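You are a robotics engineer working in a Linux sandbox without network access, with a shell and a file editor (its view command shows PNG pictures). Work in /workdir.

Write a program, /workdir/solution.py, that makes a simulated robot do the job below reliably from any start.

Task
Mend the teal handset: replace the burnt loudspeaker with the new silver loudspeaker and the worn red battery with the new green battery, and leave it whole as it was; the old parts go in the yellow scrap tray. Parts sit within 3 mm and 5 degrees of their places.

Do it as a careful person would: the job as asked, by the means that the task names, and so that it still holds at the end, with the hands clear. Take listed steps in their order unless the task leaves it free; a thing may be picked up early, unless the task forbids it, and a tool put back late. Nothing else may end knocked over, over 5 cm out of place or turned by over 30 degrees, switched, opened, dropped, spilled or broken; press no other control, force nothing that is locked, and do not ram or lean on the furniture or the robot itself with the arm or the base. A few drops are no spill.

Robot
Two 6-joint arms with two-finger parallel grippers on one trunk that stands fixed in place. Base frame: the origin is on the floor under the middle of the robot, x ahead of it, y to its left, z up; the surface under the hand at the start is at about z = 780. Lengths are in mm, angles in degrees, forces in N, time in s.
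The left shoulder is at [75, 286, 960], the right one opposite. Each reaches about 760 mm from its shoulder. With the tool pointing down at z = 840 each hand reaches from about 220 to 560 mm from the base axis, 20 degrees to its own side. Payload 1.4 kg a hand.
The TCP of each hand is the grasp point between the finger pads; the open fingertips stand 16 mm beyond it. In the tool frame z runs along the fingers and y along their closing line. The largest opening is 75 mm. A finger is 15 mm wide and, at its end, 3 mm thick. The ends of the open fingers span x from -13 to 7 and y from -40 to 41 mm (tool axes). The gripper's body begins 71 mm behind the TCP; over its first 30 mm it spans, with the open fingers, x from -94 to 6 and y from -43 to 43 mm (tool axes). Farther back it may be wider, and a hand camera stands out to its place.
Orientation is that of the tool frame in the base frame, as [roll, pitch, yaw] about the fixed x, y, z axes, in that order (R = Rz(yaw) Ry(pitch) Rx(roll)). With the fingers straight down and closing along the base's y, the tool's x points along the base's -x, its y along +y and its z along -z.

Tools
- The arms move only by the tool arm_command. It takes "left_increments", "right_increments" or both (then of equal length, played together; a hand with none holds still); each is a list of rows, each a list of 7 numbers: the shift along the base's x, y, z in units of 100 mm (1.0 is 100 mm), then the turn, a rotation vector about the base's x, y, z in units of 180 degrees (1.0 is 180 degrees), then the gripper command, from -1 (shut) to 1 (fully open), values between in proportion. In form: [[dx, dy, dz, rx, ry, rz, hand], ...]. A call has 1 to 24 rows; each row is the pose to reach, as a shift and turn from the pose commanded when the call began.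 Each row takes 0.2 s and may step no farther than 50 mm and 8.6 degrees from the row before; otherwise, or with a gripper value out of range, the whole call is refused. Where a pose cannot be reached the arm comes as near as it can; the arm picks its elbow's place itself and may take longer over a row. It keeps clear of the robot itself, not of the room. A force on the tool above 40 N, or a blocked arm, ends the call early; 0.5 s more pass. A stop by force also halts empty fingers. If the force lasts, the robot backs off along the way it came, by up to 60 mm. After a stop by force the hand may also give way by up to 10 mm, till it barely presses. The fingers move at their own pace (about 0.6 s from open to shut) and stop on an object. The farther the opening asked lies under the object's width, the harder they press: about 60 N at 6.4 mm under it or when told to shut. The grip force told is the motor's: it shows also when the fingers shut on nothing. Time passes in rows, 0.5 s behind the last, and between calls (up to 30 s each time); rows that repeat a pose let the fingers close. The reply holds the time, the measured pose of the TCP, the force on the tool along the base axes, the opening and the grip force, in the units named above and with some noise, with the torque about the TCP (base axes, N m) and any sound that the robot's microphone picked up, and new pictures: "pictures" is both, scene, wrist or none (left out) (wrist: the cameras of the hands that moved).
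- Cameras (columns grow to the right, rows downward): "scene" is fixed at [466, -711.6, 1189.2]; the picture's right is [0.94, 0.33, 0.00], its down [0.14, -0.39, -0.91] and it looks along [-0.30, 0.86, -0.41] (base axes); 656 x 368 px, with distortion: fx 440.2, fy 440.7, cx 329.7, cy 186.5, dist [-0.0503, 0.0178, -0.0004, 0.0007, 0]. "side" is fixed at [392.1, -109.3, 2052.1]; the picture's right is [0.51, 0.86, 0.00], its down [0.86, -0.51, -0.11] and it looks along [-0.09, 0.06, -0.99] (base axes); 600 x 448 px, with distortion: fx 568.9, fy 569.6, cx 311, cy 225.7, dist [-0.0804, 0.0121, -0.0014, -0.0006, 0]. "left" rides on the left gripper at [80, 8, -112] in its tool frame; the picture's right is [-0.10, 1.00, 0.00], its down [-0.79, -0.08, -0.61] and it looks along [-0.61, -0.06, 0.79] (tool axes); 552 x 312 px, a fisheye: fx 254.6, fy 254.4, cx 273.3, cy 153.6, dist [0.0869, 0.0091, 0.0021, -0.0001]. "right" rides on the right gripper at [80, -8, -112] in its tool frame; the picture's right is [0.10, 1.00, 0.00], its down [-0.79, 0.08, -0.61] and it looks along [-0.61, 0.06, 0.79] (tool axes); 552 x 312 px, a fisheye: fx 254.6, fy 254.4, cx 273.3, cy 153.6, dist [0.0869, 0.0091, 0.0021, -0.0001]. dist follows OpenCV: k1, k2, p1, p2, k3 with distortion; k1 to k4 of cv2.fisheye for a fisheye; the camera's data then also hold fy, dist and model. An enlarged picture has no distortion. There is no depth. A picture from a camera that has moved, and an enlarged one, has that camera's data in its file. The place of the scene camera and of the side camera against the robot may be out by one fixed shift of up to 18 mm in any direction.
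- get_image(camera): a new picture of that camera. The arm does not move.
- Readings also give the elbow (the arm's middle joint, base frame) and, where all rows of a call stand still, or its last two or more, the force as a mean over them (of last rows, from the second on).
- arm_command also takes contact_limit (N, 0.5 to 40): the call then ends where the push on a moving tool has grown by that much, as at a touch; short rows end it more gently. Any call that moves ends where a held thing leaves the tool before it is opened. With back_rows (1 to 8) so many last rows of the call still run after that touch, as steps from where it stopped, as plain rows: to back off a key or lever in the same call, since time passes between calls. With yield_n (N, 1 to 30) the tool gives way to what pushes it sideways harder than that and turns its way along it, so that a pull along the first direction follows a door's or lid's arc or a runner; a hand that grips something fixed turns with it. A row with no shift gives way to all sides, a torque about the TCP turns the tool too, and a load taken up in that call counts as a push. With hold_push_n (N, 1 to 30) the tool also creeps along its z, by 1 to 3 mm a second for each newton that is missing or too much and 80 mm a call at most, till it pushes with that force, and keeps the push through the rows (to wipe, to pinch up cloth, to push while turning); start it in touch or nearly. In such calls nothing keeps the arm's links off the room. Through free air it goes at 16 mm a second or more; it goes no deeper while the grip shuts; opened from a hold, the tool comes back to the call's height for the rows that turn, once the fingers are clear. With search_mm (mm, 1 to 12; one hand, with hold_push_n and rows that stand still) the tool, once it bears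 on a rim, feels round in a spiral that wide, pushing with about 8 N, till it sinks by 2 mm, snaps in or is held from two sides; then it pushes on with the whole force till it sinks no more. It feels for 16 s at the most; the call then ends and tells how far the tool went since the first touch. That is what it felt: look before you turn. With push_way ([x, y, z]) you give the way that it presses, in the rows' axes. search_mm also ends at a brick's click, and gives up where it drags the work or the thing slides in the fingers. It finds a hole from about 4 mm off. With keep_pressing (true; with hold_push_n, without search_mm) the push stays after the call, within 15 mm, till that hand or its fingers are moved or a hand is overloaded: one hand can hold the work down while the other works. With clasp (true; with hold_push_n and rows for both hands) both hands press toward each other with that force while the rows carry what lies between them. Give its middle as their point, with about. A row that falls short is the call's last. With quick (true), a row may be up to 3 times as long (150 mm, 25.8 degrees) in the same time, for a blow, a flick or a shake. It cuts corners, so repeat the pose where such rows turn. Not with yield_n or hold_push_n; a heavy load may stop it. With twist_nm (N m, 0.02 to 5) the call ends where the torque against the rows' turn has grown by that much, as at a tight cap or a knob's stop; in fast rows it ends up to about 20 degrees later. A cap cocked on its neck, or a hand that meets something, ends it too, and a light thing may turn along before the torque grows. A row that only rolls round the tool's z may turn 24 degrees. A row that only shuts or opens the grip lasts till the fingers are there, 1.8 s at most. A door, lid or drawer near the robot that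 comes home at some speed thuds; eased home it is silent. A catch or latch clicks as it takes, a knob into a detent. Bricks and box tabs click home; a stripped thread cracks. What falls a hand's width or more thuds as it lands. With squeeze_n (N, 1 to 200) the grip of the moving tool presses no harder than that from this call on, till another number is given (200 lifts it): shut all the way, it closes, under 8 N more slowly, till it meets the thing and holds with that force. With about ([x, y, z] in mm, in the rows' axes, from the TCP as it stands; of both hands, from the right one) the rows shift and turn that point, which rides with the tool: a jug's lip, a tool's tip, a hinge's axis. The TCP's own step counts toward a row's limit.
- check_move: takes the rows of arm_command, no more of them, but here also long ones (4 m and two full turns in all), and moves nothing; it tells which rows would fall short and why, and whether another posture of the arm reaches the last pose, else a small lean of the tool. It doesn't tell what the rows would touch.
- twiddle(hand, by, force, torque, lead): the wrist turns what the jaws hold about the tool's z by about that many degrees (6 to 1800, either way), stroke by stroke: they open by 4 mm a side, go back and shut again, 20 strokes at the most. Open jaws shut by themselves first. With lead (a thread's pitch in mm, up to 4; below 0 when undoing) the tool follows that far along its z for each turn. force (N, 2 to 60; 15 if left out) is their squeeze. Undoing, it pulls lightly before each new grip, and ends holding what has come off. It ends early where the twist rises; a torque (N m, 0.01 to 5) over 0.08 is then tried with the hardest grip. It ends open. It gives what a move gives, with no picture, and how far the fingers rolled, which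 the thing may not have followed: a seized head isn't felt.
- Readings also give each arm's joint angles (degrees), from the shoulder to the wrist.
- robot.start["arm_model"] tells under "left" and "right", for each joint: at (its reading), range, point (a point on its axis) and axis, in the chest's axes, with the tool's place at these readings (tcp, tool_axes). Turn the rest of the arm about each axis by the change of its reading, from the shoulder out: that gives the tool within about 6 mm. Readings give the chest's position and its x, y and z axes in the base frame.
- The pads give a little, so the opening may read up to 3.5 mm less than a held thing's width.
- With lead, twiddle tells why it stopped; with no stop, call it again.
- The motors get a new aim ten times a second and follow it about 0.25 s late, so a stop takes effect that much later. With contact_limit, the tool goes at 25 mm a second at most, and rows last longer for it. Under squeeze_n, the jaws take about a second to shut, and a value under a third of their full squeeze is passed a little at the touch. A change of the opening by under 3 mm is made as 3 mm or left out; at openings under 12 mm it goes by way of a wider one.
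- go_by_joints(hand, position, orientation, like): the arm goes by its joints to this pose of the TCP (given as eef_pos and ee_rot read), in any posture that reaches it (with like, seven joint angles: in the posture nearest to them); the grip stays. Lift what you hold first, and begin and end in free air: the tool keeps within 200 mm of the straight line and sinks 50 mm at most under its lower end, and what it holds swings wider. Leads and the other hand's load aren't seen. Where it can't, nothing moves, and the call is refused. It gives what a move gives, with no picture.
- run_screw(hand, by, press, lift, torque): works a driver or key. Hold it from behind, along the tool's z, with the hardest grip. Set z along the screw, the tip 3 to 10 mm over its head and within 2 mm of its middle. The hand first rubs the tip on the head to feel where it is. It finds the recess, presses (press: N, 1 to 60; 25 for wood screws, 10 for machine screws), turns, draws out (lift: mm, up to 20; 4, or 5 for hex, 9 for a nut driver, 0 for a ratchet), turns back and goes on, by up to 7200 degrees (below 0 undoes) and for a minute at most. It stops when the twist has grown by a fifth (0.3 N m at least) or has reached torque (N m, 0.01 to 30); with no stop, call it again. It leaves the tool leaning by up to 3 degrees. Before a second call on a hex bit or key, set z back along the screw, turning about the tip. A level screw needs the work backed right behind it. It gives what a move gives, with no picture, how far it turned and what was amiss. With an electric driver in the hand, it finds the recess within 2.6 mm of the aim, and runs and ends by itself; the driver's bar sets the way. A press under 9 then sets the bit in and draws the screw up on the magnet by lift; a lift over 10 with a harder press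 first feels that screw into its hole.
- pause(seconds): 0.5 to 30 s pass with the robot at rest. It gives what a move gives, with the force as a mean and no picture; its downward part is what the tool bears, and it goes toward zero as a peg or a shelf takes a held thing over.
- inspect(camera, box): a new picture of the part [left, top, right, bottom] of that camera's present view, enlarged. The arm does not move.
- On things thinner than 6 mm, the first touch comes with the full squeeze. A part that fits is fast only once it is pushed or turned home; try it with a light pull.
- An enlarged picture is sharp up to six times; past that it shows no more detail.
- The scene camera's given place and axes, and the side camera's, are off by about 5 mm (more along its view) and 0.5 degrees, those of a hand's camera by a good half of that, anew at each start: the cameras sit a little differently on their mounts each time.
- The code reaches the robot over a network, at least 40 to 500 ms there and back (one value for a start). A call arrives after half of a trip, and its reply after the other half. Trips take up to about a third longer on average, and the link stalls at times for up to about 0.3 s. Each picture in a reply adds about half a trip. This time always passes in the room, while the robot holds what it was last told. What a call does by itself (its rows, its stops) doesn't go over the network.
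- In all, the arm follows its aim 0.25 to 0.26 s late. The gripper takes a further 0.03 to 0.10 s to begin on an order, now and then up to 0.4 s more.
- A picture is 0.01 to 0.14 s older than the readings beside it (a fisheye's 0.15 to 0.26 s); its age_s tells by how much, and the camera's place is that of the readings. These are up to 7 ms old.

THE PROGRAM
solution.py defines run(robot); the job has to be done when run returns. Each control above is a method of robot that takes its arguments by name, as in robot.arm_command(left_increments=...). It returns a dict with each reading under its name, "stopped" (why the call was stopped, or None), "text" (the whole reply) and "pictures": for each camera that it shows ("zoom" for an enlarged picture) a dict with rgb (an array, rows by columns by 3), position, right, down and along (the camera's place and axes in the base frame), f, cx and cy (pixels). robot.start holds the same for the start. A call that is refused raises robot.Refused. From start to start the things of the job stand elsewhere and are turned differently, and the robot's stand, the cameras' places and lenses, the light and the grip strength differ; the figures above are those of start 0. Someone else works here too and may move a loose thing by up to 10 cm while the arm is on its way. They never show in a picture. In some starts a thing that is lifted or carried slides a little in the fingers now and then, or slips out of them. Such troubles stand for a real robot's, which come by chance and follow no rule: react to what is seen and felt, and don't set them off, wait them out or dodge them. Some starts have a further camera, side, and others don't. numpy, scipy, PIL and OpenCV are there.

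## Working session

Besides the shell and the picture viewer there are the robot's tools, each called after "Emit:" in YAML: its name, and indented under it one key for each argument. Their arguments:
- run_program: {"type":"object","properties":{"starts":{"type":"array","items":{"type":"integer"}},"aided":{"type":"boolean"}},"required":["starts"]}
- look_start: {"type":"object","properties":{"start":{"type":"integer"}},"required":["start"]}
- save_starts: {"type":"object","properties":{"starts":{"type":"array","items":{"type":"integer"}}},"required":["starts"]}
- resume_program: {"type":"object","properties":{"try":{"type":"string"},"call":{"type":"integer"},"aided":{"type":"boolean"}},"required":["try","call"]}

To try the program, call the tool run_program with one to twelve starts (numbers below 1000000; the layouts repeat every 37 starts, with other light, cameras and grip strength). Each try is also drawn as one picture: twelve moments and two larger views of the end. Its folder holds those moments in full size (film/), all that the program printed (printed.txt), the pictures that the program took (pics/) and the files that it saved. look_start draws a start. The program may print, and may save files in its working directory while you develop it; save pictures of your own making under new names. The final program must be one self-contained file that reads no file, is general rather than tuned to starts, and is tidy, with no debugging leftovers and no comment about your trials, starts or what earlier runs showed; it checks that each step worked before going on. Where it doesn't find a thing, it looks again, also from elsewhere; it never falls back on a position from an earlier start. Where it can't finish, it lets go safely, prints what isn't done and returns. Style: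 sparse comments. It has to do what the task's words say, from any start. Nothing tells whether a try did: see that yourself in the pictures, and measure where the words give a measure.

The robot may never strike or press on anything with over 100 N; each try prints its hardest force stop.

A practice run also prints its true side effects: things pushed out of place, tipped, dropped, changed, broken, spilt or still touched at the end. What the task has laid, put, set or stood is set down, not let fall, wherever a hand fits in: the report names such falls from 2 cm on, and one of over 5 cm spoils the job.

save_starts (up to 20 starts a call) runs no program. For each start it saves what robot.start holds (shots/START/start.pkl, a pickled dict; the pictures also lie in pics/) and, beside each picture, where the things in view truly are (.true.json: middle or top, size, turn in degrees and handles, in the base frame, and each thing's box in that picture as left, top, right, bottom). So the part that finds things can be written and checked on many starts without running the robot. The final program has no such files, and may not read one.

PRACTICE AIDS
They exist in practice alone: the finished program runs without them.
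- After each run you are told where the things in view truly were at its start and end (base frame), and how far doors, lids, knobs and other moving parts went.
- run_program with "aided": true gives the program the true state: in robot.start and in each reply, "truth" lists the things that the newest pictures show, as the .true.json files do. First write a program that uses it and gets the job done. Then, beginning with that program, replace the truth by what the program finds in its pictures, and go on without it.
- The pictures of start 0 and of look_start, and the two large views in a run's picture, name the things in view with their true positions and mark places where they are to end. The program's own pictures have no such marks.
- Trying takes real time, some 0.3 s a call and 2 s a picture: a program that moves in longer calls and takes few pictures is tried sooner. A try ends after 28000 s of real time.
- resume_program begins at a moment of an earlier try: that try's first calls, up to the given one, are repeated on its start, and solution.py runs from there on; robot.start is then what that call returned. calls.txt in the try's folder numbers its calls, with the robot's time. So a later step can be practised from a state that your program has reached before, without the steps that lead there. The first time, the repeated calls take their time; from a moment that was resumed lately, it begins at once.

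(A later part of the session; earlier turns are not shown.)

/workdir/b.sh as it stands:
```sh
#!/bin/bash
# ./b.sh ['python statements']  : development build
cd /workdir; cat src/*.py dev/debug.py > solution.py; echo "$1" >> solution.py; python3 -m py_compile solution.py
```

```bash
cd /workdir && cat src/a_core.py src/b_models.py; ./b.sh 'TRIES=5'; cat dev/debug.py | head -150
```

```text
"""Replace the loudspeaker and the battery of the teal handset.

Poses are 4 x 4 matrices in mm. Every part is modelled where it sits in the handset: the origin is on
the table under the holder's middle, y runs towards the loudspeaker and z up. A hand's readings are
some millimetres and degrees off, so each hand steers by what its own camera sees of a thing.
"""
from collections import namedtuple
from itertools import product

import cv2
import numpy as np
from numpy.linalg import inv, norm
from scipy.ndimage import gaussian_filter1d
from scipy.spatial.transform import Rotation

TABLE = 780.0


class Trouble(Exception):
    """A step that did not work."""


# ---------------------------------------------------------------- geometry

def pose(axes=np.eye(3), at=(0, 0, 0)):
    T = np.eye(4)
    T[:3, :3], T[:3, 3] = axes, at
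    return T


def shift(x=0.0, y=0.0, z=0.0):
    return pose(at=(x, y, z))


def turn(x=0.0, y=0.0, z=0.0):
    return pose(Rotation.from_rotvec([x, y, z], degrees=True).as_matrix())


def apply(T, points):
    return np.asarray(points, float) @ T[:3, :3].T + T[:3, 3]


def rotvec(T):
    return Rotation.from_matrix(T[:3, :3]).as_rotvec(degrees=True)


def yaw_of(T):
    return np.degrees(np.arctan2(T[1, 0], T[0, 0]))


def levelled(T):
    return pose(turn(z=yaw_of(T))[:3, :3], T[:3, 3])


def difference(start, end):
    """Shift and turn from one pose to another, along and about the base's axes."""
    return np.r_[end[:3, 3] - start[:3, 3], rotvec(end @ inv(start))]


def moved(start, way):
    return pose((turn(*way[3:]) @ start)[:3, :3], start[:3, 3] + way[:3])


DOWN = turn(y=180)


# ---------------------------------------------------------------- pictures

COLOURS = {
    'teal': (-1.0, 0.1, 0.9), 'green': (-0.6, 1.2, -0.6), 'red': (1.0, -0.5, -0.5),
    'gold': (0.5, 0.5, -1.0), 'light': (0.33, 0.33, 0.33), 'cyan': (-0.4, 0.7, 0.5), 'brown': (2.0, -0.7, -1.3),
}
RATIOS = {'steel': (2, 0), 'rust': (0, 1)}


class View:
    """A picture and its camera."""

    def __init__(self, picture):
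        self.rgb, self.f, self.centre = picture['rgb'], picture['f'], np.array([picture['cx'], picture['cy']])
        self.lens, self.dist = picture.get('model'), picture.get('dist')
        u, _, v = np.linalg.svd(np.array([picture['right'], picture['down'], picture['along']], float).T)
        self.camera = pose(u @ v, picture['position'])
        self.size = np.array(self.rgb.shape[1::-1])
        self.hidden = []
        self.channels = {}

    def pixels(self, X):
        """Pixels of points given in the camera's frame."""
        if self.dist is None:
            return X[:, :2] / X[:, 2:] * self.f + self.centre
        k, r = self.dist, np.maximum(norm(X[:, :2], axis=1), 1e-9)
        angle = np.arctan2(r, X[:, 2])
        if self.lens == 'fisheye':
            radius = angle * (1 + k[0] * angle ** 2 + k[1] * angle ** 4)
        else:
            t = np.tan(np.minimum(angle, 1.1))
            radius = t * (1 + k[0] * t ** 2 + k[1] * t ** 4)
        return X[:, :2] * (radius / r)[:, None] * self.f + self.centre

    def channel(self, name):
        if name not in self.channels:
            rgb = cv2.GaussianBlur(self.rgb.astype(np.float32), (0, 0), 0.7)
            if name in RATIOS:
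                a, b = (rgb[..., k] for k in RATIOS[name])
                self.channels[name] = 5 * (a - b) / (a + b + 20)
            elif name == 'yellow':
                self.channels[name] = np.maximum(self.channel('gold'), 0.25)
            else:
                self.channels[name] = rgb @ np.float32(COLOURS[name]) / 100
        return self.channels[name]

    def sample(self, name, u):
        u = u.astype(np.float32)
        return cv2.remap(self.channel(name), u[..., 0], u[..., 1], cv2.INTER_LINEAR, borderMode=cv2.BORDER_REPLICATE)

    def shows(self, X, solids=()):
        """Which points lie in the picture and outside the outlines of the convex solids."""
        mask = np.zeros(self.rgb.shape[:2], np.uint8)
        for solid in list(solids) + self.hidden:
            solid = solid[solid[:, 2] > 5]
            if len(solid) > 2:
                hull = cv2.convexHull(self.pixels(solid).clip(-2e4, 2e4).astype(np.int32))
                cv2.fillConvexPoly(mask, hull, 1)
                cv2.polylines(mask, [hull], True, 1, 6)
        u = self.pixels(X)
        seen = (u > 3).all(1) & (u < self.size - 4).all(1) & (X[:, 2] > 10)
        seen[seen] = mask[u[seen, 1].astype(int), u[seen, 0].astype(int)] == 0
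        return seen


# ---------------------------------------------------------------- fitting edges

# The colour channel falls (sign 1) or rises (sign -1) along `out`. `wall` keeps only the points whose
# wall faces the camera (1) or faces away (-1); `under` are solids of the same model that hide them.
Edge = namedtuple('Edge', 'points along out channel sign wall weight under')
Fit = namedtuple('Fit', 'pose share count')


def outline(width, length, radius, middle=(0, 0), step=2.0):
    """Points and outward normals round a rectangle with rounded corners."""
    points, normals = [], []
    for k, corner in enumerate(((1, 1), (-1, 1), (-1, -1), (1, -1))):
        n = np.array([np.cos(k * np.pi / 2), np.sin(k * np.pi / 2)])
        reach, half = (width / 2, length / 2 - radius) if k % 2 == 0 else (length / 2, width / 2 - radius)
        count = int(2 * half / step + 0.5)
        for s in (np.arange(count) + 0.5) / max(count, 1):
            points.append(n * reach + np.array([-n[1], n[0]]) * (2 * s - 1) * half)
            normals.append(n)
        count = int(radius * np.pi / 2 / step + 0.5)
        for s in (np.arange(count) + 0.5) / max(count, 1):
            n = np.array([np.cos((k + s) * np.pi / 2), np.sin((k + s) * np.pi / 2)])
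            points.append(np.multiply(corner, (width / 2 - radius, length / 2 - radius)) + radius * n)
            normals.append(n)
    return np.array(points) + middle, np.array(normals)


def circle(diameter, middle=(0, 0), step=1.5):
    return outline(diameter, diameter, diameter / 2, middle, step)


def joined(outlines):
    return tuple(np.concatenate(column) for column in zip(*outlines))


def edge(shape, z, channel, sign=1, wall=0, weight=1.0, where=None, under=()):
    points, normals = shape
    keep = slice(None) if where is None else where(*points.T)
    points, normals = np.insert(points[keep], 2, z, axis=1), np.insert(normals[keep], 2, 0, axis=1)
    return Edge(points, np.cross([0, 0, 1], normals), normals, channel, sign, wall, weight, under)


def prism(width, length, radius, bottom, top, middle=(0, 0)):
    points = outline(width, length, radius, middle, 3)[0]
    return np.concatenate([np.insert(points, 2, z, axis=1) for z in (bottom, top)])


def visible(view, T, e):
    """The visible points of an edge, with their pixels and their normals in the picture."""
    keep = e.wall * ((inv(T)[:3, 3] - e.points) * e.out).sum(1) >= 0
    keep &= view.shows(apply(T, e.points), [apply(T, solid) for solid in e.under])
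    points = e.points[keep]
    u = view.pixels(apply(T, points))
    n = (view.pixels(apply(T, points + 0.1 * e.along[keep])) - u)[:, ::-1] * [1, -1]
    n *= np.sign(((view.pixels(apply(T, points + 0.1 * e.out[keep])) - u) * n).sum(1))[:, None]
    return points, u, n / np.maximum(norm(n, axis=1), 1e-9)[:, None]


def strongest(view, e, u, n, radius):
    """The strongest step of the edge's colour along each normal, and whether it is clear."""
    s = np.arange(-radius - 2, radius + 2.01, 0.5)
    grid, side = u[:, None] + n[:, None] * s[None, :, None], (n[:, ::-1] * [1, -1])[:, None]
    profile = sum(view.sample(e.channel, grid + k * side) for k in (-1.5, 0, 1.5)) / 3
    step = -2 * e.sign * gaussian_filter1d(profile, 1.5, axis=1, order=1)
    k, i = step[:, 4:-4].argmax(1) + 4, np.arange(len(u))
    a, b, c = step[i, k - 1], step[i, k], step[i, k + 1]
    offset = s[k] + 0.25 * (a - c) / np.minimum(a - 2 * b + c, -1e-6)
    return u + n * offset.clip(-radius, radius)[:, None], (b > 0.035) & (abs(offset) < radius)


def fit(view, model, guess, radii=(12, 6, 3, 2), stiff=0.5):
    """Pose of a model near the guess. `stiff` holds its turn to the guess, in pixels a degree."""
    T = first = inv(view.camera) @ guess
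    prior = np.repeat([(57.3 * stiff) ** 2, 0.0025], 3)
    for radius in radii:
        rows = []
        for e in model:
            points, u, n = visible(view, T, e)
            if len(points):
                found, clear = strongest(view, e, u, n, radius)
                rows.append((points, found, n, clear * e.weight))
        if not rows:
            return Fit(guess, 0.0, 0)
        points, found, n, weight = (np.concatenate(column) for column in zip(*rows))
        for k in range(8):
            X = apply(T, points)
            middle, miss = X.mean(0), ((view.pixels(X) - found) * n).sum(1)
            J = np.c_[n / X[:, 2:], -(n * X[:, :2]).sum(1) / X[:, 2] ** 2] * view.f
            J = np.c_[np.cross(X - middle, J), J]
            w = weight / (1 + (miss / max(0.8, radius / (1.5 + 0.5 * k))) ** 2) ** 2
            away = np.r_[np.radians(rotvec(T @ inv(first))), middle - apply(first, points).mean(0)]
            d = -np.linalg.solve(J.T @ (J * w[:, None]) + np.diag(prior), J.T @ (w * miss) + prior * away)
            T = shift(*(middle + d[3:])) @ turn(*np.degrees(d[:3])) @ shift(*-middle) @ T
    good = (weight > 0) & (abs(miss) < max(1.3, 0.25 * view.f / middle[2]))
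    return Fit(view.camera @ T, good.mean(), int(good.sum()))


def slide(view, model, guess, reach, step):
    """The guess, slid across the picture to where it fits the model best, and the score there."""
    steps = np.arange(-reach, reach + 0.1, step)
    moves = np.stack(np.meshgrid(steps, steps, 0), -1).reshape(-1, 3)
    T, score = inv(view.camera) @ guess, np.zeros(len(moves))
    for e in model:
        points, _, n = (column[::2] for column in visible(view, T, e))
        if len(points):
            X = apply(T, points)[None] + moves[:, None]
            u = view.pixels(X.reshape(-1, 3)).reshape(len(moves), -1, 2)
            n = n * max(2, 0.7 * step * view.f / X[..., 2].mean())
            contrast = e.sign * (view.sample(e.channel, u - n) - view.sample(e.channel, u + n))
            score += e.weight * contrast.clip(-0.1, 0.3).sum(1)
    return score.max(), view.camera @ shift(*moves[score.argmax()]) @ T


def match(view, model, guess, yaws):
    """The best fit of a model within two centimetres or so of the guess."""
    middle = apply(guess, np.concatenate([e.points for e in model]).mean(0))
    ray = view.camera[:3, 3] - middle
    scale = view.f / norm(ray)
    radii = (int(np.clip(2.2 * scale, 6, 26)), int(np.clip(scale, 4, 10)), 3, 2)
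    fits = [fit(view, model, slide(view, model, guess, 4.8, 0.8)[1], radii)]
    if fits[0].share < 0.93:
        starts = [slide(view, model, shift(*(middle + rise * ray / norm(ray))) @ turn(z=yaw) @ shift(*-middle) @ guess, 21, 1.75)
                  for yaw in yaws for rise in (-24, -12, 0, 12, 24)]
        fits += [fit(view, model, start, radii) for _, start in sorted(starts, key=lambda start: -start[0])[:4]]
        fits.append(fit(view, model, max(fits, key=merit).pose, radii))
    return max(fits, key=merit)


def merit(found):
    return found.share * found.count


# ---------------------------------------------------------------- finding by colour

# A patch of colour that gives a thing away: its size, and its middle in the thing's frame.
Mark = namedtuple('Mark', 'colour width length middle')


def from_above(view, centre, reach, step):
    """The picture laid on the level plane through the centre: rows along y, columns along x."""
    steps = np.arange(-reach, reach + 0.1, step)
    grid = np.stack(np.broadcast_arrays(steps[None], steps[:, None], 0.0), -1) + centre
    X = apply(inv(view.camera), grid.reshape(-1, 3))
    u = view.pixels(X).reshape(len(steps), -1, 2).astype(np.float32)
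    return cv2.remap(view.rgb, u, None, cv2.INTER_LINEAR).astype(np.float32), view.shows(X).reshape(u.shape[:2])


def patches(view, mark, centre, reach=220):
    """The misfit and pose of patches like the mark, the likeliest first."""
    step = min(2, mark.width / 12)
    rgb, seen = from_above(view, centre, reach, step)
    tint = rgb @ np.float32(COLOURS[mark.colour]) / (rgb.mean(2) + 20 if mark.colour != 'light' else 255)
    tint, found = cv2.GaussianBlur(tint, (0, 0), 0.8) * seen, []
    for level in np.arange(0.15, 1.3, 0.1):
        for contour in cv2.findContours(np.uint8(tint > level), cv2.RETR_LIST, cv2.CHAIN_APPROX_SIMPLE)[0]:
            at, size, angle = cv2.minAreaRect(contour)
            size = (np.array(size) + 1) * step
            if size[0] > size[1]:
                size, angle = size[::-1], angle + 90
            misfit = abs(np.log(size / (mark.width, mark.length))).sum()
            misfit += max(0, 0.7 - cv2.contourArea(contour) * step ** 2 / (size - step + 1e-6).prod())
            at = np.array(at) * step - reach
            if misfit < 0.8:
                found.append((misfit + norm(at) / reach / 4 - 0.8 * level, at, (angle + 90) % 180 - 90))
    kept = []
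    for misfit, at, angle in sorted(found, key=lambda f: f[0]):
        if all(norm(at - other) > mark.width / 2 for _, other, _ in kept):
            kept.append((misfit, at, angle))
    return [(misfit, shift(*centre) @ shift(*at) @ turn(z=angle)) for misfit, at, angle in kept]

# ---------------------------------------------------------------- models

def holder_edges(under):
    jaws = outline(33.45, 152.45, 0.3, step=1)
    return [
        edge(jaws, 18.7, 'light', wall=-1, where=lambda x, y: abs(y) > 65, under=under),
        edge(jaws, 18, 'light', wall=1, weight=0.3, where=lambda x, y: (abs(y) > 65) & (abs(x) > 5), under=under),
        edge(outline(40, 127.45, 0, step=1.5), 18.7, 'light', sign=-1, wall=1, where=lambda x, y: abs(x) < 15, under=under),
        edge(outline(91.9, 176, 6.3, step=3), 11.35, 'steel', wall=-1, weight=0.3,
             where=lambda x, y: (y > 0) | (abs(x) > 9), under=under),
        edge(outline(54.1, 125.7, 7), 12.7, 'teal', wall=1, weight=0.5, where=lambda x, y: abs(x) > 19),
    ]


def off_centre(edges, x):
    """The model of a handset in its holder, with the holder's edges so far to the side."""
    return [e._replace(points=e.points + (x, 0, 0)) for e in edges[:4]] + edges[4:]


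def pad_edges(opening):
    """The outline of the two fingertips against the teal cover, in the frame of their flat ends."""
    points, along, out = [], [], []
    for side in (1, -1):
        y = side * opening / 2
        for a, b, n, count in (((4.5, y, 0), (-4.5, y, 0), (0, -side, 0), 10),
                               ((-6.5, y, -1), (-14, y, -7.5), (0, -side, 0), 6),
                               ((5.3, y + 0.4 * side, 0), (5.3, y + 0.9 * side, 0), (1, 0, 1), 3),
                               ((5.7, y + 1.7 * side, 0.25), (5.7, y + 2.2 * side, 0.25), (1, 0, 1), 3)):
            points += list(np.linspace(a, b, count))
            along += [np.subtract(b, a)] * count
            out += [n] * count
    return [Edge(np.array(points), np.array(along), np.array(out, float), 'cyan', -1, 0, 1.0, ())]


def finger_solids(opening):
    profile = ((7, -7, 1, 4), (7, -35, -24, 9), (7, -95, -61, 30))
    solids = [np.array([(x, side * (opening / 2 + t), z) for near, far, z, thick in pair
                        for x in (near, far) for t in (-1, thick)])
              for side in (1, -1) for pair in (profile[:2], profile[1:])]
    return solids + [np.array([(x, y, z) for x in (7, -95) for y in (-60, 60) for z in (-61, -86)], float)]


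def polygon(corners, step=1.5):
    """Points and outward normals along corners given anticlockwise."""
    sides = []
    for a, b in zip(np.array(corners, float), np.roll(corners, -1, axis=0)):
        count = int(norm(b - a) / step)
        sides.append((np.linspace(a, b, count + 2)[1:-1], np.tile((b - a)[::-1] * [1, -1] / norm(b - a), (count, 1))))
    return joined(sides)


def battery_edges(colour):
    return [
        edge(outline(42, 60.7, 1, (0, -8.95)), 28.8, colour, wall=-1),
        edge(outline(16.9, 12.4, 1.2, (0.05, -11.3), 1.5), 29.1, colour, sign=-1, weight=0.5),
        edge(outline(19.4, 6.8, 0, (-7.55, 13.55), 1.5), 29.1, colour, sign=-1),
    ]


def disc_edges(colour, sign):
    """The raised middle of a loudspeaker."""
    return [edge(circle(12.27, (0, 42), 0.7), z, colour, sign, wall) for z, wall in ((23, -1), (22.6, 1))]


COVER_SOLID = prism(55, 126.8, 7, 24, 33)
FRAME_SOLID = np.r_[prism(54, 126, 7, 21, 23), prism(49.6, 122, 6, 19, 31)]
BATTERY_SOLID = prism(42, 60.7, 1, 23, 29, (0, -8.95))
SPEAKER_SOLID = prism(20, 20, 10, 17, 23, (0, 42))
BODY_SOLID = prism(54, 126, 7, 12, 21)
HOLDER_SOLID = np.r_[prism(92, 176, 6, 0, 12), COVER_SOLID]
TRAY_SOLID = prism(100, 130, 10, 0, 20)
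BLOCK_SOLID = prism(84, 120, 1, 9, 15, (-6, 12.5))

COVER = [
    edge(outline(55.05, 126.4, 7), 32.3, 'teal', wall=-1),
    edge(outline(55, 126.6, 7), 24.2, 'teal', wall=1, weight=0.4),
    edge(circle(8.35, (18.1, 41.05), 0.8), 32.9, 'light'),
    edge(circle(6.1, (18.1, 41.05), 0.8), 32.9, 'light', sign=-1),
]
CONTACTS = joined([outline(3, 4.2, 0, (x, -41.9), 1.2) for x in (-15.95, -10.9, -5.9)])
FRAME = [
    edge(circle(8.35, (14.9, 40.9), 1), 31.05, 'light'),
    edge(circle(6.65, (14.9, 40.9), 1), 31.05, 'light', sign=-1),
    edge(CONTACTS, 31.05, 'gold', weight=0.5, where=lambda x, y: y < -40),
]
WELL = [
    edge(outline(41.1, 60, 1, (0, -8.9)), 22.75, 'light', wall=-1),
    edge(outline(42.7, 61.75, 0, (0, -8.8)), 31, 'light', wall=1, where=lambda x, y: (y < -23) | (y > 5)),
    edge(polygon([(0.05, -32.9), (4.1, -22.1), (-4, -22.1)]), 22.7, 'light', sign=-1),
]
RIM = [
    edge(outline(54, 126, 7, (0, 0.1)), 21, 'teal', wall=-1),
    edge(outline(49.5, 121.6, 5.1), 20.9, 'teal', sign=-1, weight=0.5),
    edge(outline(36.2, 29.55, 0.5, (0, -4.9)), 17.05, 'light'),
]
SEAM = [edge(outline(53.6, 125.4, 7, (0.1, 0.2)), 20.6, 'teal', sign=-1, wall=1, weight=0.5)]
FOOT = [edge(outline(92, 176, 6.3, step=3), 2.5, 'steel', wall=1, weight=0.7)]
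BURNT, SILVER = disc_edges('brown', -1), disc_edges('gold', 1)
UPTURNED = [edge(circle(19.8, (0, 42), 1.1), z, 'rust', wall=wall) for z, wall in ((18.2, 1), (22.8, -1))]
GLARING = SILVER + [edge(circle(19.95, (0, 42), 0.8), 22.1, 'light')]
TRAY = [edge(outline(100, 130, 10, step=3), 19, 'yellow', where=lambda x, y: (abs(x) < 40) | (abs(y) < 55))]

CLOSED = holder_edges([BODY_SOLID, COVER_SOLID]) + COVER
FRAMED = holder_edges([BODY_SOLID, FRAME_SOLID]) + FRAME + SEAM
BARE = holder_edges([BODY_SOLID]) + RIM
FROM_THE_SIDE = holder_edges([BODY_SOLID, COVER_SOLID]) + SEAM + FOOT

# ======== development only
import pickle, sys, time, builtins, traceback, os
np.set_printoptions(precision=2, suppress=True, linewidth=190)
LOG=open('log.txt','w') if __name__!='__main__' else sys.stdout
def log(*a,**k): builtins.print(*a,file=LOG,flush=True)
def print(*a): builtins.print(*a); log('PRINT',*a)
SHOTS=[]; CALLS=[0]; LAST={}; TRUTH={}; ALL=[0]; JOB=[None]
def overlay(view,model,P,name):
    T=inv(view.camera)@P; im=cv2.resize(view.rgb[...,::-1],None,fx=1.5,fy=1.5)
    for e in model:
        pts,u,n=visible(view,T,e)
        if not len(pts): continue
        q,ok=strongest(view,e,u,n,2); ok&=norm(q-u,axis=1)<1.3
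        for a,g in zip(u,ok): cv2.circle(im,tuple(((a+.5)*1.5*8-4).astype(int)),10,(0,255,0) if g else (0,0,255),-1,cv2.LINE_AA,3)
    cv2.imwrite(name,im,[cv2.IMWRITE_JPEG_QUALITY,85])
_match=match
def match(view,model,guess,yaws=(-6,-3,0,3,6)):
    r=_match(view,model,guess,yaws); view.fits=getattr(view,'fits',[])+[(guess,r)]
    c=np.concatenate([e.points for e in model]).mean(0); d=inv(guess)@r.pose
    if hasattr(view,'n') and JOB[0]:
        log('      see v%d c%d %s %s %.2f %d'%(view.n,CALLS[0],view.side[0],LAST.get('thing'),r.share,r.count),'at',apply(r.pose,c)-[0,0,780],rotvec(r.pose),'moved',apply(d,c)-c)
        view.thing=LAST.get('thing'); view.inside=[p.name for p in JOB[0].inside]
        if r.share<.88 or ALL[0]: overlay(view,model,r.pose,'v%03d%s.jpg'%(view.n,'r'*(len(view.fits)-1)))
    return r
_fit=fit
def fit(view,model,guess,radii=(12,6,3,2),stiff=.5):
    r=_fit(view,model,guess,radii,stiff)
    if stiff==100 and hasattr(view,'n'): log('      tips v%d %.2f'%(view.n,r.share),(inv(view.pose)@r.pose)[:3,3])
    return r
_view=Hand.view
def view(self,p):
    v=_view(self,p); v.n=len(SHOTS); v.side=self.side; v.pose=self.pose; v.opening=self.opening; v.call=CALLS[0]; v.truth=dict(TRUTH); 
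    if SHOTS: SHOTS[-1]=pack(SHOTS[-1])
    SHOTS.append(v); return v
def pack(v):
    if isinstance(v,dict): return v
    d={k:x for k,x in v.__dict__.items() if k not in ('channels','rgb','fits')}; d['png']=cv2.imencode('.jpg',v.rgb,[cv2.IMWRITE_JPEG_QUALITY,97])[1]; d['fits']=[(g,tuple(r)) for g,r in getattr(v,'fits',[])]; return d
Hand.view=view
_see=Job.see
def see(self,hand,thing,*g): LAST['thing']=thing.name.replace(' ','_'); return _see(self,hand,thing,*g)
Job.see=see
_misfit=Job.misfit
def misfit(self,hand,part):
    m=_misfit(self,hand,part); log('    misfit',part.name,m,'F',hand.force,'held' if hand.load else '',hand.held[:3,3] if hand.load else ''); return m
Job.misfit=misfit
def wrap(cls,name):
    f=getattr(cls,name)
    def g(self,*a,**k):
        log('  *',name,'c%d'%CALLS[0],*[getattr(x,'name',getattr(x,'side',x if isinstance(x,(int,float)) else '%s lean %d yaw %d'%(x.hand.side,x.lean,x.yaw) if isinstance(x,Plan) else '')) for x in ((self,) if cls is Hand else ())+a])
        return f(self,*a,**k)
    setattr(cls,name,g)
for n in ('calibrate','find','take','gauge','pull_off','hold_down','lay','insert','seat','let_go','park','discard','install','carry_over'): wrap(Job,n)
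_sound=Job.sound
def sound(self,hand,part,grasp):
    log('  * sound c%d'%CALLS[0]); e=_sound(self,hand,part,grasp); log('    SOUNDED',part.name,hand.side,'%.2f'%(e+part.grip[1]-17)); return e
Job.sound=sound
_ft=Hand.find_tips
def find_tips(self,*a): log('    correct',self.side,'bend',rotvec(self.bend),'offset',self.offset[:3,3]); _ft(self,*a)
Hand.find_tips=find_tips
_persist=Job.persist
def persist(self,step,*a):
    state={'call':CALLS[0],'hands':[{k:v for k,v in h.__dict__.items() if k not in ('robot','eye','load')} for h in self.hands],'poses':[t.pose for t in self.parts+[self.tray,self.handset]],'inside':[self.parts.index(p) for p in self.inside],'block':self.block,'aside':self.aside}
    STATES.append(state); log('STEP',len(STATES)-1,'call',CALLS[0]); return _persist(self,step,*a)
Job.persist=persist; STATES=[]
class Spy:
    def __init__(s,robot): s._r=robot; s.start=robot.start; s.Refused=robot.Refused; s.note(robot.start)
    def note(s,r):
        for t in r.get('truth') or []:
            if 'centre' in t: TRUTH[t['name']]=t
    def slip(s,k,kw):
        if k!='arm_command' or not DROPS: return None
        side='left' if 'left_increments' in kw else 'right'; key=side+'_increments'; rows=np.array(kw[key]); hand=JOB[0].hands[side=='right']; part=hand.load
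        if not part or hand.stuck: return None
        name=(part.name.split()[0],'out' if part.name.split()[0] in ('red','burnt') or len(STATES)<=8 else 'in')
        if name not in DROPS: return None
        if (np.linalg.norm(rows[-1,:2])<.4 if DROPS[name]>0 else np.linalg.norm(rows[-1,:2])>.1 or rows[-1,2]<.07): return None
        tag=DROPS[name]; share=abs(DROPS.pop(name)); n=max(1,int(np.ceil(len(rows)*share))); part_rows=[list(map(float,np.r_[rows[-1,:6]*share*(i+1)/n,-1])) for i in range(n)]
        s._r.arm_command(**{key:part_rows}); s._r.arm_command(**{key:[[0]*6+[min(1,(part.width+10)/37.5-1)]]*3}); r=s._r.arm_command(**{key:[[0]*6+[-1]]*3}); CALLS[0]+=2
        r['stopped']='slip'; builtins.print('DROP',*name,tag); log('DROP',name,tag); return r
    def __getattr__(s,k):
        f=getattr(s._r,k)
        def g(**kw):
            r=s.slip(k,kw) or f(**kw); CALLS[0]+=1; s.note(r)
            if k=='arm_command':
                side='left' if 'left_increments' in kw else 'right'; rows=kw[side+'_increments']
                extra=[l[:260] for l in r['text'].split('\n') if not l.startswith(('left_','right_','chest','t:','stops so far','truth')) and 'joints allow' not in l and l.strip()]
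                extra=[l.replace("the force on the tool changed by as much as was asked; the commanded pose now lies on the row's line, as far along as the tool got",'touch') for l in extra]
                log('        c%d %s t%.0f n%d'%(CALLS[0],side[0],r['t'],len(rows)),np.round(np.array(rows[-1][:3])*100,1),'->',np.array(r[side+'_eef_pos'])-[0,0,780],'F',np.array(r[side+'_wrist_force']),'op',r[side+'_opening'],'q%.0f/%.0f'%tuple(r[side+'_joint angles'][3:5]),'L%.0f'%np.degrees(np.arccos(-Rotation.from_euler('xyz',r[side+'_ee_rot'],degrees=True).as_matrix()[2,2])),*[' > '+l for l in extra])
            if k=='pause': log('        c%d pause'%CALLS[0],*[np.array(r[x+'_eef_pos'])-[0,0,780] for x in [LAST.get('side','left')]])
            else: LAST['side']=side if k=='arm_command' else LAST.get('side','left')
            return r
        return g
def dump():
    out=[pack(v) for v in SHOTS]
    pickle.dump(out,open('shots.pkl','wb')); pickle.dump(STATES,open('states.pkl','wb'))
def loadshots(run):
    out=[]
    for d in pickle.load(open(run+'/shots.pkl','rb')):
        v=View.__new__(View); v.__dict__.update(d); v.channels={}
        if 'png' in d: v.rgb=cv2.imdecode(d['png'],1)
        out.append(v)
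    return out
RESUME=None; STOP=None; HELP=False; DROPS={}
def random_drops(robot,n):
    import random; R=random.Random(int(robot.start['left_eef_pos'][0]*10+robot.start['right_eef_pos'][1]*1000)+SEED)
    for k in R.sample([('cover','out'),('red','out'),('inner','out'),('burnt','out'),('silver','in'),('inner','in'),('green','in'),('cover','in')],n): DROPS[k]=round(R.uniform(.02,1),2) if R.random()>LIFT else -round(R.uniform(.3,1),2)
HALT=False; NDROPS=0; SEED=0; LIFT=.5
_pull=Hand.pull
def pull(self,force):
    if HALT and force>20:
        r=self.robot.inspect(camera='scene',box=[130,60,480,300]); cv2.imwrite('a.png',r['pictures']['zoom']['rgb'][...,::-1]); raise KeyError('halt')
    return False if HELP and force<20 else _pull(self,force)
Hand.pull=pull
_init=Job.__init__
def init(self,robot):
    JOB[0]=self
    if RESUME:
        now=robot.start; robot.start=pickle.load(open('/workdir/shots/%d/start.pkl'%int(RESUME[0].split('start')[1]),'rb'))
    _init(self,robot)
    if RESUME:
        STATES.extend(pickle.load(open('/workdir/runs/%s/states.pkl'%RESUME[0],'rb'))[:RESUME[1]+1]); st=STATES.pop(); CALLS[0]=st['call']
        for h,d in zip(self.hands,st['hands']): h.__dict__.update(d); h.read(now); h.pushed=STILL
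        for t,p in zip(self.parts+[self.tray,self.handset],st['poses']): t.pose=p
        self.set_inside([self.parts[i] for i in st['inside']]); self.block=st['block']; self.aside=st.get('aside',0)
Job.__init__=init
_steps=Job.steps
def steps(self): return _steps(self)[RESUME[1] if RESUME else 0:STOP]
Job.steps=steps
_run=run
def run(robot):
    t=time.time(); random_drops(robot,NDROPS)
    try: _run(Spy(robot))
    except Exception: log(traceback.format_exc()); builtins.print(traceback.format_exc()[-600:])
    finally: log('real time',time.time()-t,'calls',CALLS[0],'pictures',len(SHOTS)); dump()
```

Emit:
run_program:
  starts: [91,92,93,94,95,96,97,111]

```text
start 91: the program ran to its end; ended at 565 s after 593 calls; force stops 0; side effects: none; picture: runs/060_start91/film.png
truly, at the start (base frame, mm): silver loudspeaker middle [302.0, -215.0, 797.0], turned -113.0 degrees; green battery middle [279.0, -268.0, 797.0], turned -113.0 degrees; teal handset middle [360.0, -50.0, 797.0], turned -90.0 degrees; inner frame middle [360.0, -50.0, 805.0], turned -90.0 degrees; teal cover middle [360.0, -50.0, 809.0], turned -90.0 degrees; yellow scrap tray top [355.0, 140.0, 784.0], turned -90.0 degrees; spares block middle [282.0, -245.0, 787.0], turned -113.0 degrees; yellow scrap tray middle [355.0, 140.0, 790.0], turned -90.0 degrees; steel phone holder middle [360.0, -50.0, 789.0], turned -90.0 degrees; speaker board middle [475.0, -50.0, 781.0], turned -90.0 degrees; soldering iron middle [515.0, 76.0, 811.0], turned 0.0 degrees; iron rest middle [515.0, 85.0, 800.0], turned -90.0 degrees; brass wool middle [625.0, 50.0, 794.0]; brass wool pot middle [625.0, 50.0, 795.0], turned -90.0 degrees; iron cord middle [502.0, 348.0, 786.0]; spare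 battery middle [672.0, -125.0, 782.0], turned 94.0 degrees
truly, at the end (base frame, mm): silver loudspeaker middle [359.0, -10.0, 800.0], turned -90.0 degrees; green battery middle [359.0, -60.0, 806.0], turned -90.0 degrees; teal handset middle [359.0, -52.0, 797.0], turned -90.0 degrees; inner frame middle [359.0, -52.0, 805.0], turned -90.0 degrees; teal cover middle [359.0, -52.0, 809.0], turned -90.0 degrees; burnt loudspeaker middle [355.0, 179.0, 787.0], turned -90.0 degrees; worn red battery middle [355.0, 131.0, 787.0], turned -90.0 degrees; yellow scrap tray top [353.0, 140.0, 784.0], turned -90.0 degrees; spares block middle [282.0, -246.0, 787.0], turned -113.0 degrees; iron cord middle [502.0, 348.0, 786.0]; SIM adapter middle [582.0, 373.0, 781.0], turned 4.0 degrees; station heat knob middle [599.0, 364.0, 807.0], turned to -120.0 degrees (shut -120.0, open 120.0); yellow scrap tray middle [353.0, 140.0, 790.0], turned -90.0 degrees; plastic card middle [616.0, 406.0, 780.0], turned -178.0 degrees; sticker film middle [628.0, 454.0, 781.0], turned -166.0 degrees; station power switch middle [635.0, 380.0, 813.0], turned to -10.0 degrees (shut -10.0, open 10.0)
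truly, parts that move: station heat knob turns from -120 (shut) to 120 (open) degrees: -120 at the start, -120 to -120 on the way, -120 at the end; station power switch turns from -10 (shut) to 10 (open) degrees: -10 at the start, -10 to -10 on the way, -10 at the end
Trouble: the burnt loudspeaker is not in the tray.
The handset is mended and the old parts are in the scrap tray.

start 92: the program ran to its end; ended at 541 s after 503 calls; force stops 0; side effects: none; picture: runs/060_start92/film.png
truly, at the start (base frame, mm): silver loudspeaker middle [360.0, -82.0, 797.0], turned -118.0 degrees; green battery middle [333.0, -133.0, 797.0], turned -118.0 degrees; teal handset middle [410.0, 100.0, 797.0], turned -90.0 degrees; inner frame middle [410.0, 100.0, 805.0], turned -90.0 degrees; teal cover middle [410.0, 100.0, 809.0], turned -90.0 degrees; yellow scrap tray top [405.0, 290.0, 784.0], turned -90.0 degrees; spares block middle [338.0, -111.0, 787.0], turned -118.0 degrees; steel phone holder middle [410.0, 100.0, 789.0], turned -90.0 degrees; yellow scrap tray middle [405.0, 290.0, 790.0], turned -90.0 degrees; speaker board middle [525.0, 100.0, 781.0], turned -90.0 degrees; soldering iron middle [565.0, 226.0, 811.0], turned 0.0 degrees; iron rest middle [565.0, 235.0, 800.0], turned -90.0 degrees; brass wool middle [675.0, 200.0, 794.0]; brass wool pot middle [675.0, 200.0, 795.0], turned -90.0 degrees
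truly, at the end (base frame, mm): silver loudspeaker middle [410.0, 141.0, 800.0], turned -90.0 degrees; green battery middle [410.0, 90.0, 806.0], turned -90.0 degrees; teal handset middle [410.0, 99.0, 797.0], turned -90.0 degrees; inner frame middle [410.0, 99.0, 805.0], turned -90.0 degrees; teal cover middle [410.0, 99.0, 809.0], turned -90.0 degrees; burnt loudspeaker middle [405.0, 325.0, 787.0], turned -91.0 degrees; worn red battery middle [405.0, 273.0, 787.0], turned -90.0 degrees; yellow scrap tray top [405.0, 290.0, 784.0], turned -90.0 degrees; yellow scrap tray middle [405.0, 290.0, 790.0], turned -90.0 degrees; iron cord middle [552.0, 498.0, 786.0]; spares block middle [338.0, -111.0, 787.0], turned -118.0 degrees; soldering iron middle [565.0, 226.0, 811.0], turned 0.0 degrees; iron rest middle [565.0, 235.0, 800.0], turned -90.0 degrees
truly, parts that move: station heat knob turns from -120 (shut) to 120 (open) degrees: -120 at the start, -120 to -120 on the way, -120 at the end
The handset is mended and the old parts are in the scrap tray.

start 93: the program ran to its end; ended at 732 s after 564 calls; force stops 0; side effects: none; picture: runs/060_start93/film.png
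truly, at the start (base frame, mm): silver loudspeaker middle [343.0, -127.0, 797.0], turned -59.0 degrees; green battery middle [373.0, -177.0, 797.0], turned -59.0 degrees; teal handset middle [410.0, 50.0, 797.0], turned -90.0 degrees; inner frame middle [410.0, 50.0, 805.0], turned -90.0 degrees; teal cover middle [410.0, 50.0, 809.0], turned -90.0 degrees; yellow scrap tray top [405.0, 240.0, 784.0], turned -90.0 degrees; yellow scrap tray middle [405.0, 240.0, 790.0], turned -90.0 degrees; spares block middle [357.0, -161.0, 787.0], turned -59.0 degrees; steel phone holder middle [410.0, 50.0, 789.0], turned -90.0 degrees; soldering iron middle [565.0, 176.0, 811.0], turned 0.0 degrees; iron rest middle [565.0, 185.0, 800.0], turned -90.0 degrees; speaker board middle [525.0, 50.0, 781.0], turned -90.0 degrees; iron cord middle [552.0, 448.0, 786.0]; brass wool middle [675.0, 150.0, 794.0]; brass wool pot middle [675.0, 150.0, 795.0], turned -90.0 degrees; screw dish middle [695.0, 250.0, 787.0], turned -90.0 degrees
truly, at the end (base frame, mm): silver loudspeaker middle [410.0, 92.0, 800.0], turned -89.0 degrees; green battery middle [410.0, 40.0, 806.0], turned -90.0 degrees; teal handset middle [410.0, 50.0, 797.0], turned -90.0 degrees; inner frame middle [410.0, 50.0, 805.0], turned -90.0 degrees; teal cover middle [410.0, 50.0, 809.0], turned -90.0 degrees; burnt loudspeaker middle [404.0, 276.0, 787.0], turned -90.0 degrees; worn red battery middle [404.0, 225.0, 787.0], turned -90.0 degrees; yellow scrap tray top [405.0, 240.0, 784.0], turned -90.0 degrees; yellow scrap tray middle [405.0, 240.0, 790.0], turned -90.0 degrees; iron cord middle [552.0, 448.0, 786.0]; spares block middle [357.0, -161.0, 787.0], turned -59.0 degrees; SIM adapter middle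 [632.0, 473.0, 781.0], turned 4.0 degrees; station heat knob middle [649.0, 464.0, 807.0], turned to -120.0 degrees (shut -120.0, open 120.0); plastic card middle [665.0, 507.0, 780.0], turned -178.0 degrees; soldering iron middle [565.0, 176.0, 811.0], turned 0.0 degrees
truly, parts that move: station heat knob turns from -120 (shut) to 120 (open) degrees: -120 at the start, -120 to -120 on the way, -120 at the end
The handset is mended and the old parts are in the scrap tray.

start 94: the program ran to its end; ended at 783 s after 588 calls; force stops 0; side effects: none; picture: runs/060_start94/film.png
truly, at the start (base frame, mm): silver loudspeaker middle [370.0, -158.0, 797.0], turned -69.0 degrees; green battery middle [391.0, -212.0, 797.0], turned -69.0 degrees; teal handset middle [460.0, 0.0, 797.0], turned -90.0 degrees; inner frame middle [460.0, 0.0, 805.0], turned -90.0 degrees; teal cover middle [460.0, 0.0, 809.0], turned -90.0 degrees; yellow scrap tray top [455.0, 190.0, 784.0], turned -90.0 degrees; spares block middle [377.0, -193.0, 787.0], turned -69.0 degrees; yellow scrap tray middle [455.0, 190.0, 790.0], turned -90.0 degrees; steel phone holder middle [460.0, 0.0, 789.0], turned -90.0 degrees; soldering iron middle [615.0, 126.0, 811.0], turned 0.0 degrees; speaker board middle [575.0, 0.0, 781.0], turned -90.0 degrees; iron rest middle [615.0, 135.0, 800.0], turned -90.0 degrees
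truly, at the end (base frame, mm): silver loudspeaker middle [461.0, 42.0, 800.0], turned -90.0 degrees; green battery middle [461.0, -9.0, 806.0], turned -90.0 degrees; teal handset middle [460.0, 0.0, 797.0], turned -90.0 degrees; inner frame middle [460.0, 0.0, 805.0], turned -90.0 degrees; teal cover middle [460.0, 0.0, 809.0], turned -90.0 degrees; burnt loudspeaker middle [454.0, 227.0, 787.0], turned -89.0 degrees; worn red battery middle [453.0, 175.0, 787.0], turned -90.0 degrees; yellow scrap tray top [455.0, 190.0, 784.0], turned -90.0 degrees; spares block middle [377.0, -193.0, 787.0], turned -69.0 degrees; iron cord middle [602.0, 398.0, 786.0]; yellow scrap tray middle [455.0, 190.0, 790.0], turned -90.0 degrees
truly, parts that move: station heat knob turns from -120 (shut) to 120 (open) degrees: -120 at the start, -120 to -120 on the way, -120 at the end; top drawer slides from 0 (shut) to 273 (open) mm: 0 at the start, 0 to 0 on the way, 0 at the end
The handset is mended and the old parts are in the scrap tray.

start 95: the program ran to its end; ended at 599 s after 415 calls; force stops 0; side effects: none; picture: runs/060_start95/film.png
truly, at the start (base frame, mm): silver loudspeaker middle [520.0, -181.0, 797.0], turned -62.0 degrees; green battery middle [547.0, -232.0, 797.0], turned -62.0 degrees; teal handset middle [460.0, 0.0, 797.0], turned -90.0 degrees; inner frame middle [460.0, 0.0, 805.0], turned -90.0 degrees; teal cover middle [460.0, 0.0, 809.0], turned -90.0 degrees; yellow scrap tray top [455.0, 190.0, 784.0], turned -90.0 degrees; steel phone holder middle [460.0, 0.0, 789.0], turned -90.0 degrees; yellow scrap tray middle [455.0, 190.0, 790.0], turned -90.0 degrees; speaker board middle [575.0, 0.0, 781.0], turned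 -90.0 degrees; soldering iron middle [615.0, 126.0, 811.0], turned 0.0 degrees; iron rest middle [615.0, 135.0, 800.0], turned -90.0 degrees; spares block middle [531.0, -216.0, 787.0], turned -62.0 degrees
truly, at the end (base frame, mm): silver loudspeaker middle [321.0, -136.0, 783.0], turned -87.0 degrees; green battery middle [547.0, -232.0, 797.0], turned -62.0 degrees; teal handset middle [458.0, 1.0, 797.0], turned -90.0 degrees; inner frame middle [356.0, 59.0, 786.0], turned -90.0 degrees; teal cover middle [352.0, 194.0, 784.0], turned -90.0 degrees; burnt loudspeaker middle [454.0, 226.0, 787.0], turned -90.0 degrees; worn red battery middle [456.0, 168.0, 787.0], turned -90.0 degrees; yellow scrap tray top [455.0, 190.0, 784.0], turned -90.0 degrees; yellow scrap tray middle [455.0, 190.0, 790.0], turned -90.0 degrees; iron cord middle [602.0, 398.0, 786.0]; spares block middle [531.0, -216.0, 787.0], turned -62.0 degrees
truly, parts that move: station heat knob turns from -120 (shut) to 120 (open) degrees: -120 at the start, -120 to -120 on the way, -120 at the end; top drawer slides from 0 (shut) to 273 (open) mm: 0 at the start, 0 to 0 on the way, 0 at the end
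Trouble: the silver loudspeaker is not where it was.
Trouble: the silver loudspeaker has been moved.
Trouble: the silver loudspeaker is not where it was.
Trouble: the silver loudspeaker is not where it was.
Trouble: the silver loudspeaker is not where it was.
Not done: fit the silver loudspeaker; fit the inner frame; fit the green battery; fit the cover.

start 96: the program ran to its end; ended at 653 s after 550 calls; force stops 0; side effects: none; picture: runs/060_start96/film.png
truly, at the start (base frame, mm): silver loudspeaker middle [461.0, -280.0, 797.0], turned -69.0 degrees; green battery middle [482.0, -334.0, 797.0], turned -69.0 degrees; teal handset middle [410.0, -100.0, 797.0], turned -90.0 degrees; inner frame middle [410.0, -100.0, 805.0], turned -90.0 degrees; teal cover middle [410.0, -100.0, 809.0], turned -90.0 degrees; yellow scrap tray top [405.0, 90.0, 784.0], turned -90.0 degrees; yellow scrap tray middle [405.0, 90.0, 790.0], turned -90.0 degrees; steel phone holder middle [410.0, -100.0, 789.0], turned -90.0 degrees; spares block middle [469.0, -316.0, 787.0], turned -69.0 degrees; soldering iron middle [565.0, 26.0, 811.0], turned 0.0 degrees; speaker board middle [525.0, -100.0, 781.0], turned -90.0 degrees; iron rest middle [565.0, 35.0, 800.0], turned -90.0 degrees; iron cord middle [552.0, 298.0, 786.0]
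truly, at the end (base frame, mm): silver loudspeaker middle [410.0, -58.0, 800.0], turned -91.0 degrees; green battery middle [410.0, -109.0, 806.0], turned -90.0 degrees; teal handset middle [410.0, -100.0, 797.0], turned -90.0 degrees; inner frame middle [410.0, -100.0, 805.0], turned -90.0 degrees; teal cover middle [410.0, -100.0, 809.0], turned -90.0 degrees; burnt loudspeaker middle [405.0, 121.0, 787.0], turned -90.0 degrees; worn red battery middle [405.0, 71.0, 787.0], turned -90.0 degrees; yellow scrap tray top [405.0, 90.0, 784.0], turned -90.0 degrees; spares block middle [469.0, -316.0, 787.0], turned -69.0 degrees; iron cord middle [552.0, 298.0, 786.0]; SIM adapter middle [632.0, 323.0, 781.0], turned 4.0 degrees; steel phone holder middle [410.0, -100.0, 789.0], turned -90.0 degrees; yellow scrap tray middle [405.0, 90.0, 790.0], turned -90.0 degrees
truly, parts that move: station heat knob turns from -120 (shut) to 120 (open) degrees: -120 at the start, -120 to -120 on the way, -120 at the end
Trouble: the inner frame is not where it was.
Trouble: the inner frame has been moved.
The handset is mended and the old parts are in the scrap tray.

start 97: the program ran to its end; ended at 743 s after 579 calls; force stops 0; side effects: none; picture: runs/060_start97/film.png
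truly, at the start (base frame, mm): silver loudspeaker middle [409.0, -57.0, 797.0], turned -87.0 degrees; green battery middle [412.0, -115.0, 797.0], turned -87.0 degrees; teal handset middle [460.0, 100.0, 797.0], turned -90.0 degrees; inner frame middle [460.0, 100.0, 805.0], turned -90.0 degrees; teal cover middle [460.0, 100.0, 809.0], turned -90.0 degrees; yellow scrap tray top [455.0, 290.0, 784.0], turned -90.0 degrees; yellow scrap tray middle [455.0, 290.0, 790.0], turned -90.0 degrees; steel phone holder middle [460.0, 100.0, 789.0], turned -90.0 degrees; soldering iron middle [615.0, 226.0, 811.0], turned 0.0 degrees; speaker board middle [575.0, 100.0, 781.0], turned -90.0 degrees; iron rest middle [615.0, 235.0, 800.0], turned -90.0 degrees; spares block middle [405.0, -94.0, 787.0], turned -87.0 degrees; iron cord middle [602.0, 498.0, 786.0]; brass wool middle [725.0, 200.0, 794.0]; brass wool pot middle [725.0, 200.0, 795.0], turned -90.0 degrees
truly, at the end (base frame, mm): silver loudspeaker middle [460.0, 140.0, 800.0], turned -91.0 degrees; green battery middle [459.0, 88.0, 806.0], turned -90.0 degrees; teal handset middle [459.0, 98.0, 797.0], turned -90.0 degrees; inner frame middle [459.0, 98.0, 805.0], turned -90.0 degrees; teal cover middle [459.0, 98.0, 809.0], turned -90.0 degrees; burnt loudspeaker middle [456.0, 329.0, 787.0], turned -91.0 degrees; worn red battery middle [456.0, 274.0, 787.0], turned -90.0 degrees; yellow scrap tray top [455.0, 290.0, 784.0], turned -90.0 degrees; yellow scrap tray middle [455.0, 290.0, 790.0], turned -90.0 degrees; iron cord middle [602.0, 498.0, 786.0]
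truly, parts that move: station heat knob turns from -120 (shut) to 120 (open) degrees: -120 at the start, -120 to -120 on the way, -120 at the end; top drawer slides from 0 (shut) to 273 (open) mm: 0 at the start, 0 to 0 on the way, 0 at the end
The handset is mended and the old parts are in the scrap tray.

start 111: the program ran to its end; ended at 701 s after 564 calls; force stops 0; side effects: none; picture: runs/060_start111/film.png
truly, at the start (base frame, mm): silver loudspeaker middle [360.0, -188.0, 797.0], turned -60.0 degrees; green battery middle [389.0, -238.0, 797.0], turned -60.0 degrees; teal handset middle [360.0, 0.0, 797.0], turned -90.0 degrees; inner frame middle [360.0, 0.0, 805.0], turned -90.0 degrees; teal cover middle [360.0, 0.0, 809.0], turned -90.0 degrees; yellow scrap tray top [355.0, 190.0, 784.0], turned -90.0 degrees; spares block middle [373.0, -222.0, 787.0], turned -60.0 degrees; steel phone holder middle [360.0, 0.0, 789.0], turned -90.0 degrees; yellow scrap tray middle [355.0, 190.0, 790.0], turned -90.0 degrees; speaker board middle [475.0, 0.0, 781.0], turned -90.0 degrees; soldering iron middle [515.0, 126.0, 811.0], turned 0.0 degrees; iron rest middle [515.0, 135.0, 800.0], turned -90.0 degrees; brass wool middle [625.0, 100.0, 794.0]; brass wool pot middle [625.0, 100.0, 795.0], turned -90.0 degrees; yellow cloth middle [661.0, -234.0, 783.0], its own corners [[580.0, -162.0, 787.0], [590.0, -309.0, 783.0], [737.0, -304.0, 784.0], [724.0, -161.0, 783.0]], 100% lying open; spare battery middle [672.0, -75.0, 782.0], turned 94.0 degrees
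truly, at the end (base frame, mm): silver loudspeaker middle [360.0, 42.0, 800.0], turned -90.0 degrees; green battery middle [360.0, -10.0, 806.0], turned -90.0 degrees; teal handset middle [360.0, 0.0, 797.0], turned -90.0 degrees; inner frame middle [360.0, 0.0, 805.0], turned -90.0 degrees; teal cover middle [360.0, 0.0, 809.0], turned -90.0 degrees; burnt loudspeaker middle [354.0, 227.0, 787.0], turned -90.0 degrees; worn red battery middle [354.0, 174.0, 787.0], turned -90.0 degrees; yellow scrap tray top [355.0, 190.0, 784.0], turned -90.0 degrees; iron cord middle [502.0, 398.0, 786.0]; spares block middle [373.0, -222.0, 787.0], turned -60.0 degrees; yellow scrap tray middle [355.0, 190.0, 790.0], turned -90.0 degrees; SIM adapter middle [582.0, 423.0, 781.0], turned 4.0 degrees; station heat knob middle [599.0, 414.0, 807.0], turned to -120.0 degrees (shut -120.0, open 120.0); plastic card middle [616.0, 456.0, 780.0], turned -178.0 degrees; sticker film middle [628.0, 504.0, 781.0], turned -166.0 degrees; SIM adapter middle [646.0, 546.0, 780.0], turned -147.0 degrees
truly, parts that move: station heat knob turns from -120 (shut) to 120 (open) degrees: -120 at the start, -120 to -120 on the way, -120 at the end
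The handset is mended and the old parts are in the scrap tray.
```

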